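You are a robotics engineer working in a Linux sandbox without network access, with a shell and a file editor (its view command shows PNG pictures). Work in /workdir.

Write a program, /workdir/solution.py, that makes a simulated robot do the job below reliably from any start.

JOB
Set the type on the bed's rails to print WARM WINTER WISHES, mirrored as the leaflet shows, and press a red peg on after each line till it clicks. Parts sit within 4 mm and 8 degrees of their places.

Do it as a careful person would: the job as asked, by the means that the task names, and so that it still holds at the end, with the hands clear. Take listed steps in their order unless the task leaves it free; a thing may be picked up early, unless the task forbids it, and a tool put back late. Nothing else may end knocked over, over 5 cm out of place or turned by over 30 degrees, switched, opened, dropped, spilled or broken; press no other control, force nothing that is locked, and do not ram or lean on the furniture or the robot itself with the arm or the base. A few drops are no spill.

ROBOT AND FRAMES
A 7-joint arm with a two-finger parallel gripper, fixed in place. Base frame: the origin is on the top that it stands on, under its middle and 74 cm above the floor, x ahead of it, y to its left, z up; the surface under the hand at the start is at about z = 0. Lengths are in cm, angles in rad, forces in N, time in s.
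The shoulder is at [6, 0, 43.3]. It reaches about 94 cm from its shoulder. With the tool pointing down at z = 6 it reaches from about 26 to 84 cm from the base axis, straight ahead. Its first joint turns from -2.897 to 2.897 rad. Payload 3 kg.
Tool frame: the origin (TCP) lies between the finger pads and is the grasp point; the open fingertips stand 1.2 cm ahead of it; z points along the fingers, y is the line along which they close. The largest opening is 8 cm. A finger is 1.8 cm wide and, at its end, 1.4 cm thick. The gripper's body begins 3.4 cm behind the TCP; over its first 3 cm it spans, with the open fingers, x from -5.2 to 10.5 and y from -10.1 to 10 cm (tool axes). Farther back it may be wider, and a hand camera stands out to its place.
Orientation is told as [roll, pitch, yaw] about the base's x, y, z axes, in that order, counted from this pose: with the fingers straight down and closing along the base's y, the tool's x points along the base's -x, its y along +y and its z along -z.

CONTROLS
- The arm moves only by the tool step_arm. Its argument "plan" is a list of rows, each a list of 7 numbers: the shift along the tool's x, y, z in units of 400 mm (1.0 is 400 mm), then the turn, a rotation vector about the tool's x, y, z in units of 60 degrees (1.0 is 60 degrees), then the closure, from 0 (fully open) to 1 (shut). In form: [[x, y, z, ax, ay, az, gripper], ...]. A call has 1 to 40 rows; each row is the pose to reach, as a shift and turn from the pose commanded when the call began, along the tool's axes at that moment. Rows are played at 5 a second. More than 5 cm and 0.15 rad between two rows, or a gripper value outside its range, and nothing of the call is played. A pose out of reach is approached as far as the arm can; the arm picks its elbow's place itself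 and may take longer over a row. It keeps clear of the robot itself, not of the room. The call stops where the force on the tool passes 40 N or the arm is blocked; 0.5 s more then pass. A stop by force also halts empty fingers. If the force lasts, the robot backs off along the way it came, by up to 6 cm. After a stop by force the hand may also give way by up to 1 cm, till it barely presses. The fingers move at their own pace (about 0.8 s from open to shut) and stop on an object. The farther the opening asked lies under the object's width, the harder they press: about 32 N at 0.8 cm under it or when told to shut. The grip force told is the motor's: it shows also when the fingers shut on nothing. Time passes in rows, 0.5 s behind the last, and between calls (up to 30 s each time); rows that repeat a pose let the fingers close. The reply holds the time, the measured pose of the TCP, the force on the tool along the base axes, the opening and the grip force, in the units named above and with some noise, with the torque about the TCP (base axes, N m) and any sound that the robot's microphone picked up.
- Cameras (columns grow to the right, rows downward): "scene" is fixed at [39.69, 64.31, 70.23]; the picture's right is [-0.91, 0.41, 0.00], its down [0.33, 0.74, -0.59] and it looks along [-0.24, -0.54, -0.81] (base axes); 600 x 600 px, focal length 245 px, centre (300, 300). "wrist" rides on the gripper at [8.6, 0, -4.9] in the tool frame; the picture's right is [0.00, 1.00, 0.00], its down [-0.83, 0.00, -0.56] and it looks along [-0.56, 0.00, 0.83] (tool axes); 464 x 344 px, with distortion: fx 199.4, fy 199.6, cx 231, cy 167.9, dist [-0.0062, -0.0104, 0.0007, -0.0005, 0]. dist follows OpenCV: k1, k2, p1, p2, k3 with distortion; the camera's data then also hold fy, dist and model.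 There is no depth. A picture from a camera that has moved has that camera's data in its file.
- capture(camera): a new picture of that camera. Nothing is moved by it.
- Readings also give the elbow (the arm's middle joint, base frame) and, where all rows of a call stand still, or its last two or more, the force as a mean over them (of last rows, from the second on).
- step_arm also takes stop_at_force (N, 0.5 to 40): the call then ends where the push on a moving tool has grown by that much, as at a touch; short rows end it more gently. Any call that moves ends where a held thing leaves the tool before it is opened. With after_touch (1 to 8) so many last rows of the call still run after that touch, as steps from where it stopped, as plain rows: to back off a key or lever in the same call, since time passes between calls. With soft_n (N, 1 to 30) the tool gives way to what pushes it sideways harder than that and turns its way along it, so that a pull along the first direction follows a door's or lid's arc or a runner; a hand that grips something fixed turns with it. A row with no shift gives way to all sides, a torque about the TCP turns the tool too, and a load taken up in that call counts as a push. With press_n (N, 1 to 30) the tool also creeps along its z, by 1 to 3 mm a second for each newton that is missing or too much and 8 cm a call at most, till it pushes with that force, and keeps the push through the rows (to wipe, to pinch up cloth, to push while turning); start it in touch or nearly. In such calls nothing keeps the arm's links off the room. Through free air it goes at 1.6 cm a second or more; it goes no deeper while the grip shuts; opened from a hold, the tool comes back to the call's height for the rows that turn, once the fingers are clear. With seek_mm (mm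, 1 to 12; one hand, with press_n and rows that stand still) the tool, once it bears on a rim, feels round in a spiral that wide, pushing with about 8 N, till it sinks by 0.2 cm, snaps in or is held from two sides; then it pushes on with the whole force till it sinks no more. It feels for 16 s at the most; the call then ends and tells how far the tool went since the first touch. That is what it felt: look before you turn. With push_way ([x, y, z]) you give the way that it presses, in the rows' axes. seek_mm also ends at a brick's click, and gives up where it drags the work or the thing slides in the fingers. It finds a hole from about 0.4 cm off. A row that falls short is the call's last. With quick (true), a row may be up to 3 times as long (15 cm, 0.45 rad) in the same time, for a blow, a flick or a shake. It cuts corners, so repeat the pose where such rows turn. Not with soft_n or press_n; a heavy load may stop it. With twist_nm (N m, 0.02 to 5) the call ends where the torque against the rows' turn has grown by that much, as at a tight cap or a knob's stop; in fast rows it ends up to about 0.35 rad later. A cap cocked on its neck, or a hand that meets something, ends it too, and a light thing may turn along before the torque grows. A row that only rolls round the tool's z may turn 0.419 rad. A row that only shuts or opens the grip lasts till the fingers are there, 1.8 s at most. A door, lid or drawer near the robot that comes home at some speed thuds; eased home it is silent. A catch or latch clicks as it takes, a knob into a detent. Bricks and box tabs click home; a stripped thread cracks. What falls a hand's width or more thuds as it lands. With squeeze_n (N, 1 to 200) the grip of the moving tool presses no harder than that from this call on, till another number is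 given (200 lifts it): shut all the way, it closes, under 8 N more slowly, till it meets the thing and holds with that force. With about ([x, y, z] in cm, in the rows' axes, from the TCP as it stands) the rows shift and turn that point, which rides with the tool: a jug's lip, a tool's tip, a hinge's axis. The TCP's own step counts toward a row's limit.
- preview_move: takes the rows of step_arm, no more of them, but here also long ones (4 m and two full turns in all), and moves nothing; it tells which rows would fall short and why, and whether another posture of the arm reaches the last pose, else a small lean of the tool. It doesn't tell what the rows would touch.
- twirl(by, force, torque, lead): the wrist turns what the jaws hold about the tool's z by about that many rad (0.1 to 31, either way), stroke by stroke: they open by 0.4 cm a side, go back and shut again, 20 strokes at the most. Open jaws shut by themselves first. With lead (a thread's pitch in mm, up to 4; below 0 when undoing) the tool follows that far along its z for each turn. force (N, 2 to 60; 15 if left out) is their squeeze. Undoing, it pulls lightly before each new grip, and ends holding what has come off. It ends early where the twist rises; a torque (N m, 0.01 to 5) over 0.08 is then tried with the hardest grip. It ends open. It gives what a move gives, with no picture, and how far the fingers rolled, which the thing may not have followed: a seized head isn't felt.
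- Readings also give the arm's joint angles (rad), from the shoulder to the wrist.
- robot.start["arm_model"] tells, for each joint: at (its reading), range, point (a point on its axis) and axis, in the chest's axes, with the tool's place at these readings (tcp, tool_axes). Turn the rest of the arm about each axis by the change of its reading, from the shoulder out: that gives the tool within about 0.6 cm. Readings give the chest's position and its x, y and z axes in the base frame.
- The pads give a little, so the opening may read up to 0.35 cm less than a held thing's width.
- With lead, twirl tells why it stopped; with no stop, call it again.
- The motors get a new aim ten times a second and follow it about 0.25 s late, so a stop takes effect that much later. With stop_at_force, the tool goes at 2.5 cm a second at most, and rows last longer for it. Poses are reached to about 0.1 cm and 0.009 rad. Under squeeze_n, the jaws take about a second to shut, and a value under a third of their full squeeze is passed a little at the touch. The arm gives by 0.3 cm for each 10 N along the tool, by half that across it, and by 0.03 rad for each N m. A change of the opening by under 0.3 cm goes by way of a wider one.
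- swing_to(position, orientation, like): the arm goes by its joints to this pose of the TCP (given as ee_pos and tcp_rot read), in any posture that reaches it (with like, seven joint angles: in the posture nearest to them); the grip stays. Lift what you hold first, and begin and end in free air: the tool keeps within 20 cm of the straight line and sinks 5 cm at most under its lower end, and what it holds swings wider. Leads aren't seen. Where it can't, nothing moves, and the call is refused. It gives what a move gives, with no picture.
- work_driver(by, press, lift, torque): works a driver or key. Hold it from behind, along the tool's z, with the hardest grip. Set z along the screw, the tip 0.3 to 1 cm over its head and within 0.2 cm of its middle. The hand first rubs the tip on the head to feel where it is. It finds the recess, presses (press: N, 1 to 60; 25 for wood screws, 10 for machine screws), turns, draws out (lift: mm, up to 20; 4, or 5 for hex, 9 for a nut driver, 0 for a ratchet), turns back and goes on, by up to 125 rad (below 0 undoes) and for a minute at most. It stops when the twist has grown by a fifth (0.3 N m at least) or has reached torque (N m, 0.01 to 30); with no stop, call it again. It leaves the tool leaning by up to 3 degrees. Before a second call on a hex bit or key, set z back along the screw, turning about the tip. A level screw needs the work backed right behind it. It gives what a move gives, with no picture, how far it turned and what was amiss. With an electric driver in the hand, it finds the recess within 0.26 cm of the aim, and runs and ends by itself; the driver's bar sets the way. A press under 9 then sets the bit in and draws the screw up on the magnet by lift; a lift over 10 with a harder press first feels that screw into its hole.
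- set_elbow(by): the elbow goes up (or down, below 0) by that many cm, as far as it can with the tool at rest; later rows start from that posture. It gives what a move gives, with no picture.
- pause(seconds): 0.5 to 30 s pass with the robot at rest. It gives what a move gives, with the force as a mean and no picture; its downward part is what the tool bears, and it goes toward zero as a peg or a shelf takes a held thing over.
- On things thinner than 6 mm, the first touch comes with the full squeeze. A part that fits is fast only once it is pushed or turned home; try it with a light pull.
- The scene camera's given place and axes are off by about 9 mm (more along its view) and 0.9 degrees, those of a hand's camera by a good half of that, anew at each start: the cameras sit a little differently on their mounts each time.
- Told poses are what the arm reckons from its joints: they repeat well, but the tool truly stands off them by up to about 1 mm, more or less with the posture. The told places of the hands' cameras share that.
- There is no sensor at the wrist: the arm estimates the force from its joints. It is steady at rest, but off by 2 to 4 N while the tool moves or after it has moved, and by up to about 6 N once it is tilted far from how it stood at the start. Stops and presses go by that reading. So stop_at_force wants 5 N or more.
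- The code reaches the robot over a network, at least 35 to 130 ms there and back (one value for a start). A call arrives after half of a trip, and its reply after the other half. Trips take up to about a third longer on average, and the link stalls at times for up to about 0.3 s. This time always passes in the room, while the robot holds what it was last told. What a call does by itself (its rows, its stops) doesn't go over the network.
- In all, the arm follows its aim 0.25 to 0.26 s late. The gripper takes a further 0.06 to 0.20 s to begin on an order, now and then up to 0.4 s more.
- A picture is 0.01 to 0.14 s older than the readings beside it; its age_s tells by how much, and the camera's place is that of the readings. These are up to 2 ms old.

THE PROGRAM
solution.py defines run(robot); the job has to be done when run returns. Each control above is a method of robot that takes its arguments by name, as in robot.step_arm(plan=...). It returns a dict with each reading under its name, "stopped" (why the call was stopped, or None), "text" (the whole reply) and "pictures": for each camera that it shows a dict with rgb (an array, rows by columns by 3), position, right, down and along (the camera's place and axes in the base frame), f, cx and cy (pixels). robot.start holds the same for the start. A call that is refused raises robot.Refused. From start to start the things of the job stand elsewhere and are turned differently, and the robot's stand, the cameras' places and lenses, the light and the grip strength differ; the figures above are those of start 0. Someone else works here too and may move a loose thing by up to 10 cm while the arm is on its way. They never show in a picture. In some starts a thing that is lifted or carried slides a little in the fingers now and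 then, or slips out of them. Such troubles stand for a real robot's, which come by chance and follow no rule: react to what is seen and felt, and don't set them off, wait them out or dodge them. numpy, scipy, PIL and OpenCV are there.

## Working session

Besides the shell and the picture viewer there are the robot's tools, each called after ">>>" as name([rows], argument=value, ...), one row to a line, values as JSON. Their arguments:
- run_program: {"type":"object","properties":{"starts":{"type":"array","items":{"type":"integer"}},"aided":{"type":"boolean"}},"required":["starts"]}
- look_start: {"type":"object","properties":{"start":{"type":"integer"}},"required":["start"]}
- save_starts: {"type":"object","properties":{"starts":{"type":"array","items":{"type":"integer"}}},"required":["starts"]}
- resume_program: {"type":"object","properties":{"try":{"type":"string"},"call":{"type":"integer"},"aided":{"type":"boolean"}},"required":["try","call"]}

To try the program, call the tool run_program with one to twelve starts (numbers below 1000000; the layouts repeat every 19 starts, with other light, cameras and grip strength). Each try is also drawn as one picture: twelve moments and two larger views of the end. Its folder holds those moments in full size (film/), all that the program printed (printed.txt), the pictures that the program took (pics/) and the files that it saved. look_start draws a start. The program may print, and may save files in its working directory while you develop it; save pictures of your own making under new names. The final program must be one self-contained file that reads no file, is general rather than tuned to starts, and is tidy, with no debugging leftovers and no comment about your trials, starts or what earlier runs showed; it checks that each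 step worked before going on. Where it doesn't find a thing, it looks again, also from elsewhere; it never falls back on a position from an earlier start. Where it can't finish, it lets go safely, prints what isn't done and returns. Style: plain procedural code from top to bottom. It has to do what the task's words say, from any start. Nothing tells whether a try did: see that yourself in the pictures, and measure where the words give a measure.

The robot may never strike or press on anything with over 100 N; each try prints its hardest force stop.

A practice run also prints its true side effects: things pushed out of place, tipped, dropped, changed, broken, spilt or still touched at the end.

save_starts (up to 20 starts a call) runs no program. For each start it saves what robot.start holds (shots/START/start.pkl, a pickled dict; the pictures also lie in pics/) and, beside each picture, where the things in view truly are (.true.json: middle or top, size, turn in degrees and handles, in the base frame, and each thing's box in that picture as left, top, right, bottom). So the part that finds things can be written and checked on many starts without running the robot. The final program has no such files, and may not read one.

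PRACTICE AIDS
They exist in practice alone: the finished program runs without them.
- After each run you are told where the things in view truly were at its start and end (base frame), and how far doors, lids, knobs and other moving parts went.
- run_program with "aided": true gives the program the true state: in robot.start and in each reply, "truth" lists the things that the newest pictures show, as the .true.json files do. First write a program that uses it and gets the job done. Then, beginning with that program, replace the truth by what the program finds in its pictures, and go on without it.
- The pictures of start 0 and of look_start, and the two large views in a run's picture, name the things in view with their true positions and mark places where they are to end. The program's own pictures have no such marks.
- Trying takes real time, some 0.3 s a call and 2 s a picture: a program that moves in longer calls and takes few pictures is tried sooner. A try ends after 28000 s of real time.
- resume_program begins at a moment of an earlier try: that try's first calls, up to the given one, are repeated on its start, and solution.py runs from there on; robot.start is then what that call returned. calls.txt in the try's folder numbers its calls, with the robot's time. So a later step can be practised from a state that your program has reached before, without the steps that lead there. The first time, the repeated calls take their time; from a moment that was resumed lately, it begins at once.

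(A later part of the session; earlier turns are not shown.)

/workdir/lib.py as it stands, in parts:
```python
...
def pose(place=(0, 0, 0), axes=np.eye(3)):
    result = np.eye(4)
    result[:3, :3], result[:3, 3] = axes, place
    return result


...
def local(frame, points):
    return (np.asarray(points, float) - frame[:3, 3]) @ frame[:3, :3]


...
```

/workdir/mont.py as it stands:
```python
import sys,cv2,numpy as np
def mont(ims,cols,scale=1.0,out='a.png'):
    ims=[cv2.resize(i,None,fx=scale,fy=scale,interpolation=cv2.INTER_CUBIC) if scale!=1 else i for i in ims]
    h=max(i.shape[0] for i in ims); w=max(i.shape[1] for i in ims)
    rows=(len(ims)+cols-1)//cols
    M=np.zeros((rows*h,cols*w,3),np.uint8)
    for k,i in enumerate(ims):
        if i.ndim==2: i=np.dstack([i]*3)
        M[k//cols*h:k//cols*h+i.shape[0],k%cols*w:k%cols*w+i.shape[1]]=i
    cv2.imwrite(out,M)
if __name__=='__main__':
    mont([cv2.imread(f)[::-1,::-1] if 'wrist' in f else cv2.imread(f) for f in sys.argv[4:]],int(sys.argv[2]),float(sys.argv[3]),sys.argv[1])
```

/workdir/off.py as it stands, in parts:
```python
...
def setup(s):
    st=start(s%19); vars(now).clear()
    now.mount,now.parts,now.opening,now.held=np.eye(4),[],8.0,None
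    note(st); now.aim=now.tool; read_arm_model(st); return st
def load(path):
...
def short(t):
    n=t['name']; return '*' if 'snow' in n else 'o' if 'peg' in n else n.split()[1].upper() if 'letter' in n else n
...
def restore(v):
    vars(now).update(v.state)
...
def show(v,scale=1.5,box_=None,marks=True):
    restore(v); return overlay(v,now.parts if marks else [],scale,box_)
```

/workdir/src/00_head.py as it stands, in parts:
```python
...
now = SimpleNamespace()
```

```bash
cd /workdir; cat > sm.py <<'E'
import sys,glob,re,os
for d in sorted(glob.glob('runs/%s*'%sys.argv[1]),key=lambda d:int(d.split('start')[1])):
    L=open(d+'/log.txt').read().split('\n'); n=lambda k:sum(k in l for l in L)
    print('==',d[5:],L[-2].split(']')[0]+']','fills',n("'fill'"),'aside',n('] aside'),'lost',n('LOST'),'seek',n('] sought'),'snap',n('HEARD snap'),'scan',n('] scan'),'|',open(d+'/printed.txt').read().strip()[-300:])
    for l in L:
        t=l.split('] ',1)[-1]; w=t.split()
        f=[float(x) for x in re.findall(r'-?\d+\.?\d*(?:e-?\d+)?',t)]
        bad=False
        if not w: continue
        if w[0]=='STOP': bad=not ('changed by as much' in t or 'it sank' in t) or not ('HEARD None' in t or 'HEARD snap' in t)
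        elif w[0]=='again': bad=len(w)<4 or w[1]!=w[2] and w[1]!='?' or f[1]<0.6 or max(map(abs,f[3:6]))>0.8
        elif w[0]=='placed': bad=f[0]<0.55 or max(map(abs,f[2:5]))>0.2
        elif w[0]=='travel': bad=f[1]<-0.5
        elif w[0]=='shut': bad=not -0.25<f[0]-f[1]<0.1
        elif w[0]=='grip': bad=f[0]<0.42 or max(map(abs,f[1:4]))>0.25 or abs(f[5])>4
        elif w[0] in ('CHECK','before','down','slid','sought','aside','calib','leaflet'): bad=False
        else: bad=True
        if bad and len(sys.argv)<3: print('  ',l[:170])
E
python sm.py 014
```

```text
== 014_start0 [889 634 c439 v119] fills 24 aside 3 lost 0 seek 2 snap 3 scan 2 | 
   [64 42 c32 v17] scan *AEEHIIMNRRSSTWWWooo 20 []
   [194 145 c94 v32] grip M 0.3 [-0.01, -0.0, 0.01] [0.01, 0.06, -0.02] 2.26
   [231 174 c111 v37] grip M 0.34 [-0.02, -0.0, -0.03] [0.02, 0.27, -0.02] 2.94
   [373 278 c181 v53] grip N 0.38 [0.05, 0.0, 0.01] [-0.02, 1.12, 0.01] 2.94
   [477 348 c232 v65] grip R 0.37 [0.0, -0.0, 0.01] [0.01, 0.21, -0.01] 2.05
   [551 402 c275 v76] again I I 1.31 0.0 0.0 [-0.07, 0.11, 0.0] tilt 0.02
   [559 410 c279 v78] scan EHISSooo 20 []
   [642 468 c323 v89] grip H 0.41 [-0.0, 0.0, -0.0] [0.02, 0.51, -0.01] 2.94
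   [802 571 c397 v107] placed o 0.28 0.0 [0.08, 0.04, -0.0] [-0.01, -0.03, -8.07]
== 014_start1 [1096 727 c496 v136] fills 26 aside 4 lost 2 seek 3 snap 3 scan 4 | 
   [65 36 c32 v17] scan *?AEEHIIMNRRSSTWWooo 20 []
   [138 91 c66 v25] placed A 0.95 0.97 [-0.22, 0.01, -0.0] [-0.04, 0.17, -0.18]
   [147 100 c73 v27] LOST R [-3.6, -17.87, 6.07]
   [154 107 c78 v29] scan *?EEHIIMNRRSSTWooo 20 []
   [176 124 c88 v32] grip R 0.27 [0.01, 0.0, 0.04] [-0.01, 0.1, 0.01] 2.94
   [183 128 c93 v33] grip R 0.28 [-0.01, -0.0, 0.01] [-0.0, 0.04, 0.0] 2.94
   [190 133 c98 v34] grip R 0.28 [0.01, -0.0, 0.01] [0.0, -0.1, -0.0] 2.94
   [525 328 c229 v63] placed E 1.05 0.9 [0.21, -0.01, -0.0] [0.0, -0.05, -0.72]
   [538 339 c236 v65] LOST R [-37.08, -7.4, 6.38]
   [547 345 c241 v67] scan ??EHISSooo 20 [[-34.0, -9.0]]
   [554 351 c245 v69] scan ??EHISSooo 20 []
   [756 482 c329 v94] grip I 0.34 [0.0, 0.0, -0.01] [-0.0, -0.07, 0.0] 1.27
   [1009 664 c455 v125] placed o 0.1 0.0 [0.1, 0.03, -0.0] [-0.01, -0.02, -4.44]
== 014_start4 [990 663 c457 v124] fills 25 aside 4 lost 0 seek 2 snap 3 scan 1 | 
   [63 35 c32 v17] scan *AEEHIIMNRRSSTWWWooo 20 []
   [189 134 c94 v32] grip M 0.38 [-0.02, 0.0, -0.01] [-0.04, 0.36, 0.03] 2.93
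   [312 223 c162 v48] grip N 0.21 [-0.01, 0.0, -0.04] [-0.02, 0.18, 0.01] 2.93
   [327 232 c170 v49] placed N 0.23 0.09 [0.16, 0.03, -0.0] [0.08, 0.13, 0.63]
   [335 237 c174 v51] placed N 0.84 0.95 [-0.21, -0.01, -0.01] [0.04, 0.22, 0.94]
   [526 337 c235 v66] grip W 0.37 [0.05, -0.0, 0.0] [-0.05, -0.83, 0.01] 2.95
   [558 360 c252 v70] grip I 0.37 [0.06, 0.0, 0.08] [-0.01, 0.43, 0.03] 1.25
   [563 362 c254 v71] grip I 0.35 [-0.07, -0.0, -0.06] [-0.0, 0.03, -0.0] 1.25
   [874 577 c400 v107] placed o 0.43 0.0 [0.06, 0.01, -0.0] [-0.01, -0.01, 4.5]
   [967 645 c447 v122] grip o 0.29 [0.02, -0.0, 0.04] [0.0, -0.01, -0.02] 2.11
== 014_start8 [1205 913 c585 v184] fills 42 aside 6 lost 0 seek 2 snap 3 scan 17 | 
   [66 40 c32 v17] scan *?AEEHIIMNRSSTWWWooo 20 []
   [264 205 c140 v46] grip * 0.41 [-0.01, 0.0, -0.02] [0.01, 0.78, 0.01] 2.94
   [321 245 c167 v52] again I I 1.31 0.0 0.0 [-0.03, 0.04, 0.02] tilt 0.03
   [328 251 c171 v54] scan ?EEHIINSSTWooo 20 []
   [798 585 c391 v112] grip E 0.38 [0.12, -0.0, 0.03] [-0.01, 0.16, -0.01] 2.94
   [881 648 c434 v121] placed o 0.21 0.0 [0.08, -0.01, -0.0] [0.01, -0.02, 5.87]
   [891 657 c440 v124] again o o 2.16 0.38 0.0 [0.09, -0.14, -0.02] tilt 90.06
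   [899 663 c444 v126] scan oo 20 []
   [904 667 c446 v127] again o o 2.16 0.38 0.0 [0.04, -0.21, -0.02] tilt 90.05
   [911 673 c450 v129] scan oo 20 []
   [916 677 c452 v130] again o o 2.16 0.49 0.0 [-0.05, -0.08, 0.0] tilt 0.11
   [923 684 c456 v132] scan oo 20 []
   [927 687 c458 v133] again o o 2.16 0.49 0.0 [-0.06, -0.07, 0.0] tilt 0.13
   [934 694 c462 v135] scan oo 20 []
   [939 698 c464 v136] again o o 2.16 0.39 0.0 [0.02, -0.19, -0.02] tilt 90.04
   [946 704 c468 v138] scan oo 20 []
   [952 709 c470 v139] again o o 2.16 0.5 0.0 [-0.05, -0.06, 0.0] tilt 0.15
   [959 715 c474 v141] scan oo 20 []
   [964 720 c476 v142] again o o 2.16 0.38 0.0 [0.02, -0.2, -0.02] tilt 90.02
   [971 727 c480 v144] scan oo 20 []
   [976 730 c482 v145] again o o 2.16 0.47 0.0 [-0.07, -0.11, 0.0] tilt 0.04
   [983 737 c486 v147] scan oo 20 []
   [989 742 c488 v148] again o o 2.16 0.38 0.0 [0.03, -0.18, -0.02] tilt 90.03
   [997 748 c492 v150] scan oo 20 []
   [1003 752 c494 v151] again o o 2.16 0.38 0.0 [0.07, -0.21, -0.02] tilt 90.04
   [1010 759 c498 v153] scan oo 20 []
   [1015 763 c500 v154] again o o 2.16 0.39 0.0 [-0.0, -0.2, -0.02] tilt 90.02
   [1022 770 c504 v156] scan oo 20 []
   [1027 774 c506 v157] again o o 2.16 0.38 0.0 [-0.03, -0.06, 0.0] tilt 0.12
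   [1034 781 c510 v159] scan oo 20 []
   [1040 785 c512 v160] again o o 2.16 0.39 0.0 [0.05, -0.17, -0.02] tilt 90.05
   [1047 791 c516 v162] scan oo 20 []
   [1053 796 c518 v163] again o o 2.16 0.41 0.0 [-0.04, -0.08, 0.0] tilt 0.06
   [1061 803 c522 v165] scan oo 20 []
   [1066 807 c524 v166] again o o 2.16 0.39 0.0 [-0.02, -0.07, 0.0] tilt 0.05
   [1073 814 c528 v168] scan oo 20 []
   [1111 839 c545 v172] placed o 0.1 0.0 [0.06, -0.04, -0.0] [0.01, -0.0, 4.87]
   [1181 896 c575 v182] grip o 0.29 [0.02, -0.0, 0.07] [0.0, -0.02, 0.0] 2.1
```

View /workdir/runs/014_start8/film.png

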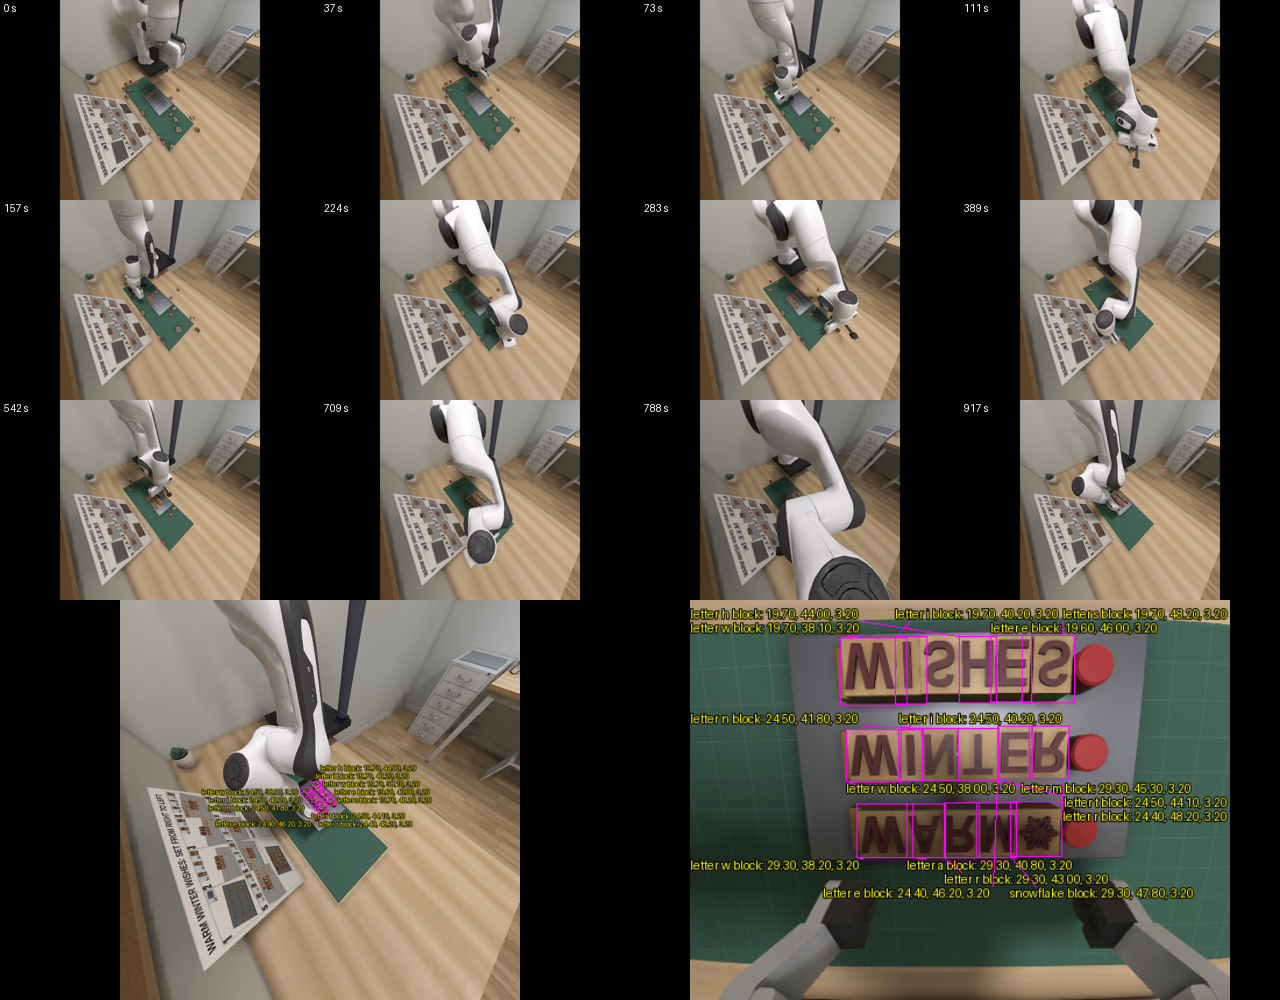

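```bash
cd /workdir && export OMP_NUM_THREADS=1 OPENBLAS_NUM_THREADS=1; cat > t13.py <<'E'
from off import *
for run in sorted(glob.glob('runs/%s*'%sys.argv[1])):
  V=load(run); setup(0); last=None; E=[]
  for v,w in zip(V[18:],V[19:]+[V[-1]]):
    restore(v)
    if not now.held: last=None; continue
    T=[t for t in v.truth or [] if np.linalg.norm(np.array(t['centre'])-v.tool[:3,3])<2.5 and ('block' in t['name'] or 'peg' in t['name'])]
    t=min(T,key=lambda t:np.linalg.norm(np.array(t['centre'])-v.tool[:3,3]),default=None)
    if t:
        d=local(v.tool,t['centre'])-now.grip[:3,3]; tilt=np.degrees(np.arccos(np.clip(now.held.pose[2,2],-1,1))); E.append(d)
        if np.abs(d).max()>0.25 or abs(tilt-t['tilt'])>3: print(run[5:],v.number,short(t),now.held.kind,'err',d.round(2),'tilt',round(tilt),t['tilt'],'first' if last is None else '')
    last=v
  print(run,len(E),np.mean(E,0),np.std(E,0))
E
python t13.py 014; cat > v3.py <<'E'
from off import *
cols,scale,mode=int(sys.argv[1]),float(sys.argv[2]),sys.argv[3]; ims=[]; setup(0)
b=(130,90,334,320) if 'c' in mode else (110,60,354,330) if 'w' in mode else None
for a in sys.argv[4:]:
    r,ks=a.split(':'); N={v.number:v for v in load('runs/'+r.replace('_','_start'))}
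    ims+=[show(N[int(k)],scale,b,'m' in mode) for k in ks.split(',')]
mont(ims,cols,1,'a.png')
E
python v3.py 6 1.5 c 014_0:76,107,53,37 014_1:32,125,94 014_4:48,49,122 014_8:52,121,124,130,172,182,170,171
```

```text
014_start0 97 S S err [-0.28 -0.04  0.02] tilt 0 0 
runs/014_start0 43 [-0.063 -0.003 -0.031] [0.085 0.059 0.028]
014_start1 24 A A err [-0.27  0.07 -0.05] tilt 0 0 
014_start1 32 R R err [-0.32  0.03 -0.07] tilt 0 1 
014_start1 33 R R err [-0.37  0.04 -0.05] tilt 1 1 
014_start1 34 R R err [-0.29 -0.02 -0.15] tilt 0 1 
014_start1 38 M M err [-0.27  0.04 -0.1 ] tilt 0 1 
014_start1 120 S S err [-0.26  0.07 -0.05] tilt 0 0 
runs/014_start1 49 [-0.127  0.019 -0.05 ] [0.102 0.044 0.052]
014_start4 47 N N err [-0.27 -0.1  -0.08] tilt 0 0 first
runs/014_start4 41 [-0.038  0.003 -0.046] [0.096 0.034 0.035]
runs/014_start8 47 [-0.03   0.005 -0.071] [0.069 0.047 0.054]
```

View /workdir/a.png

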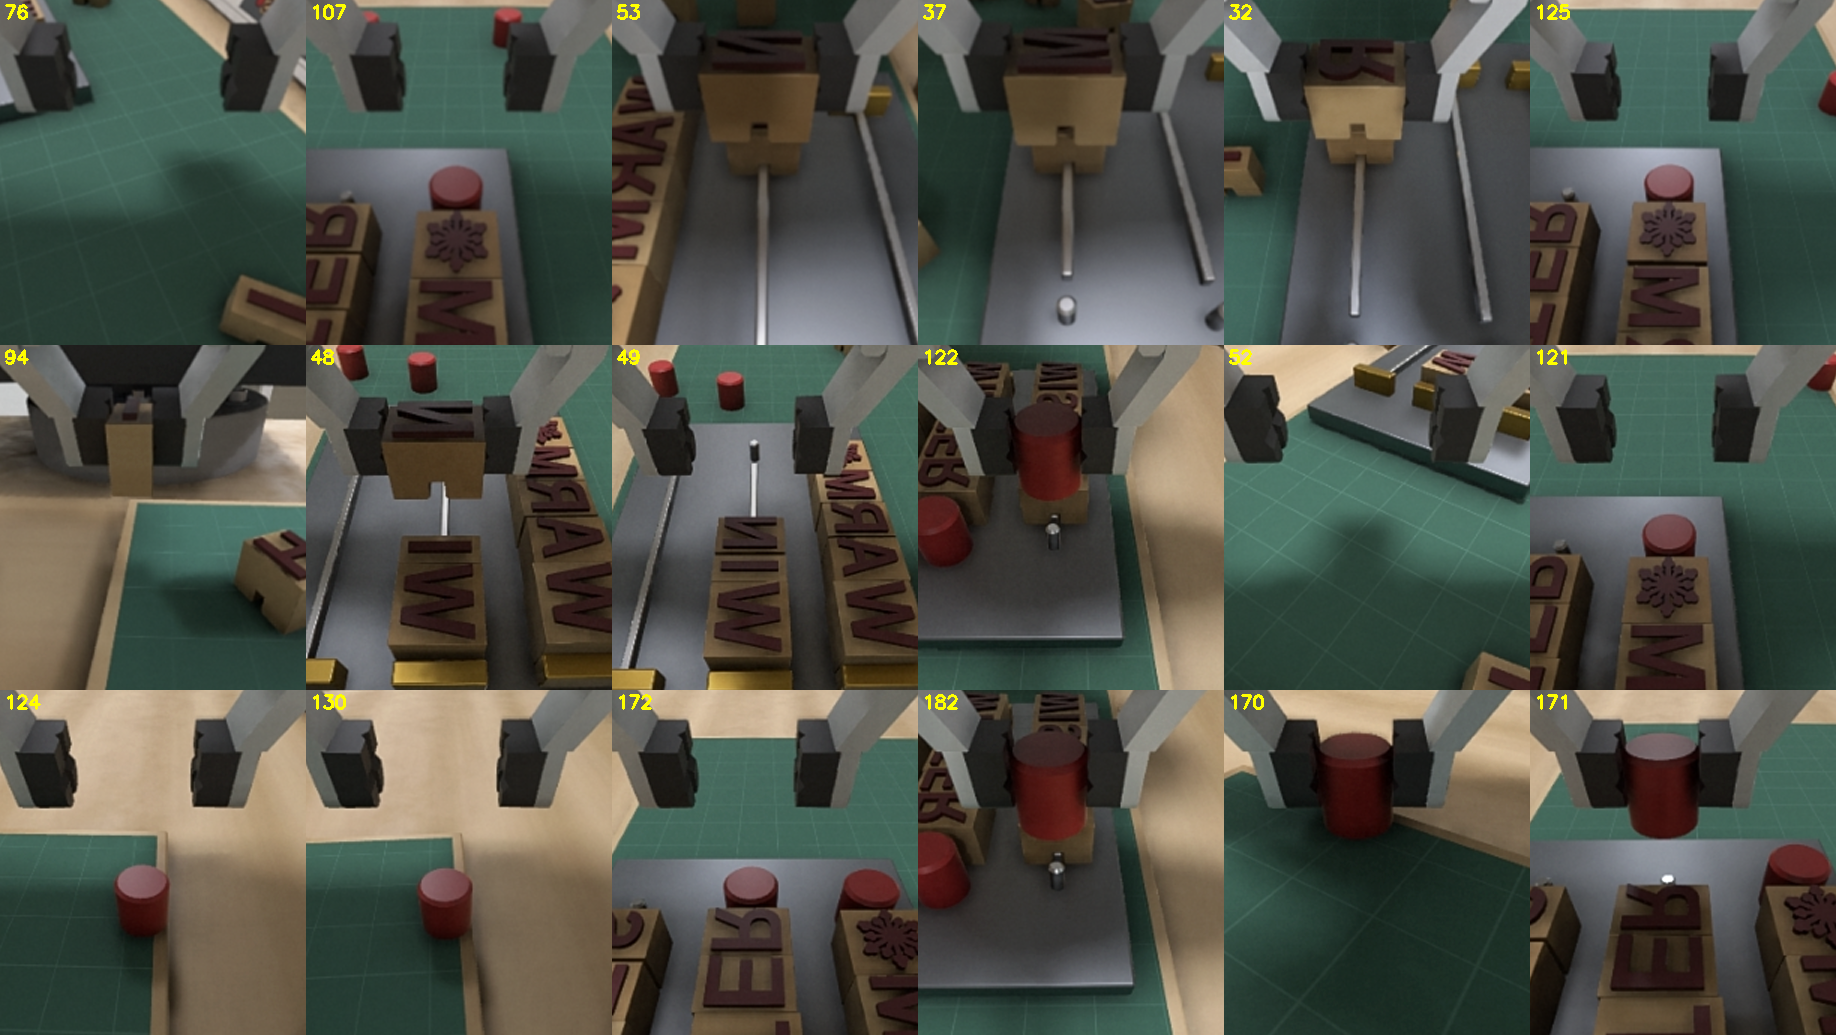

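```bash
cd /workdir && export OMP_NUM_THREADS=1 OPENBLAS_NUM_THREADS=1; sed -n '/c60 /,/c104 /p' runs/014_start1/log.txt | grep -v travel | cut -c1-150; sed -i 's/b=(130,90,334,320) if/b=(180,195,284,305) if "h" in mode else (130,90,334,320) if/' v3.py; sed -i 's/return overlay(v,now.parts if marks/return overlay(v,([now.held] if now.held else now.parts) if marks/' off.py; python v3.py 4 4.4 hm 014_1:23,24,31,32 014_4:47,48,70,122
```

```text
(no output)
```

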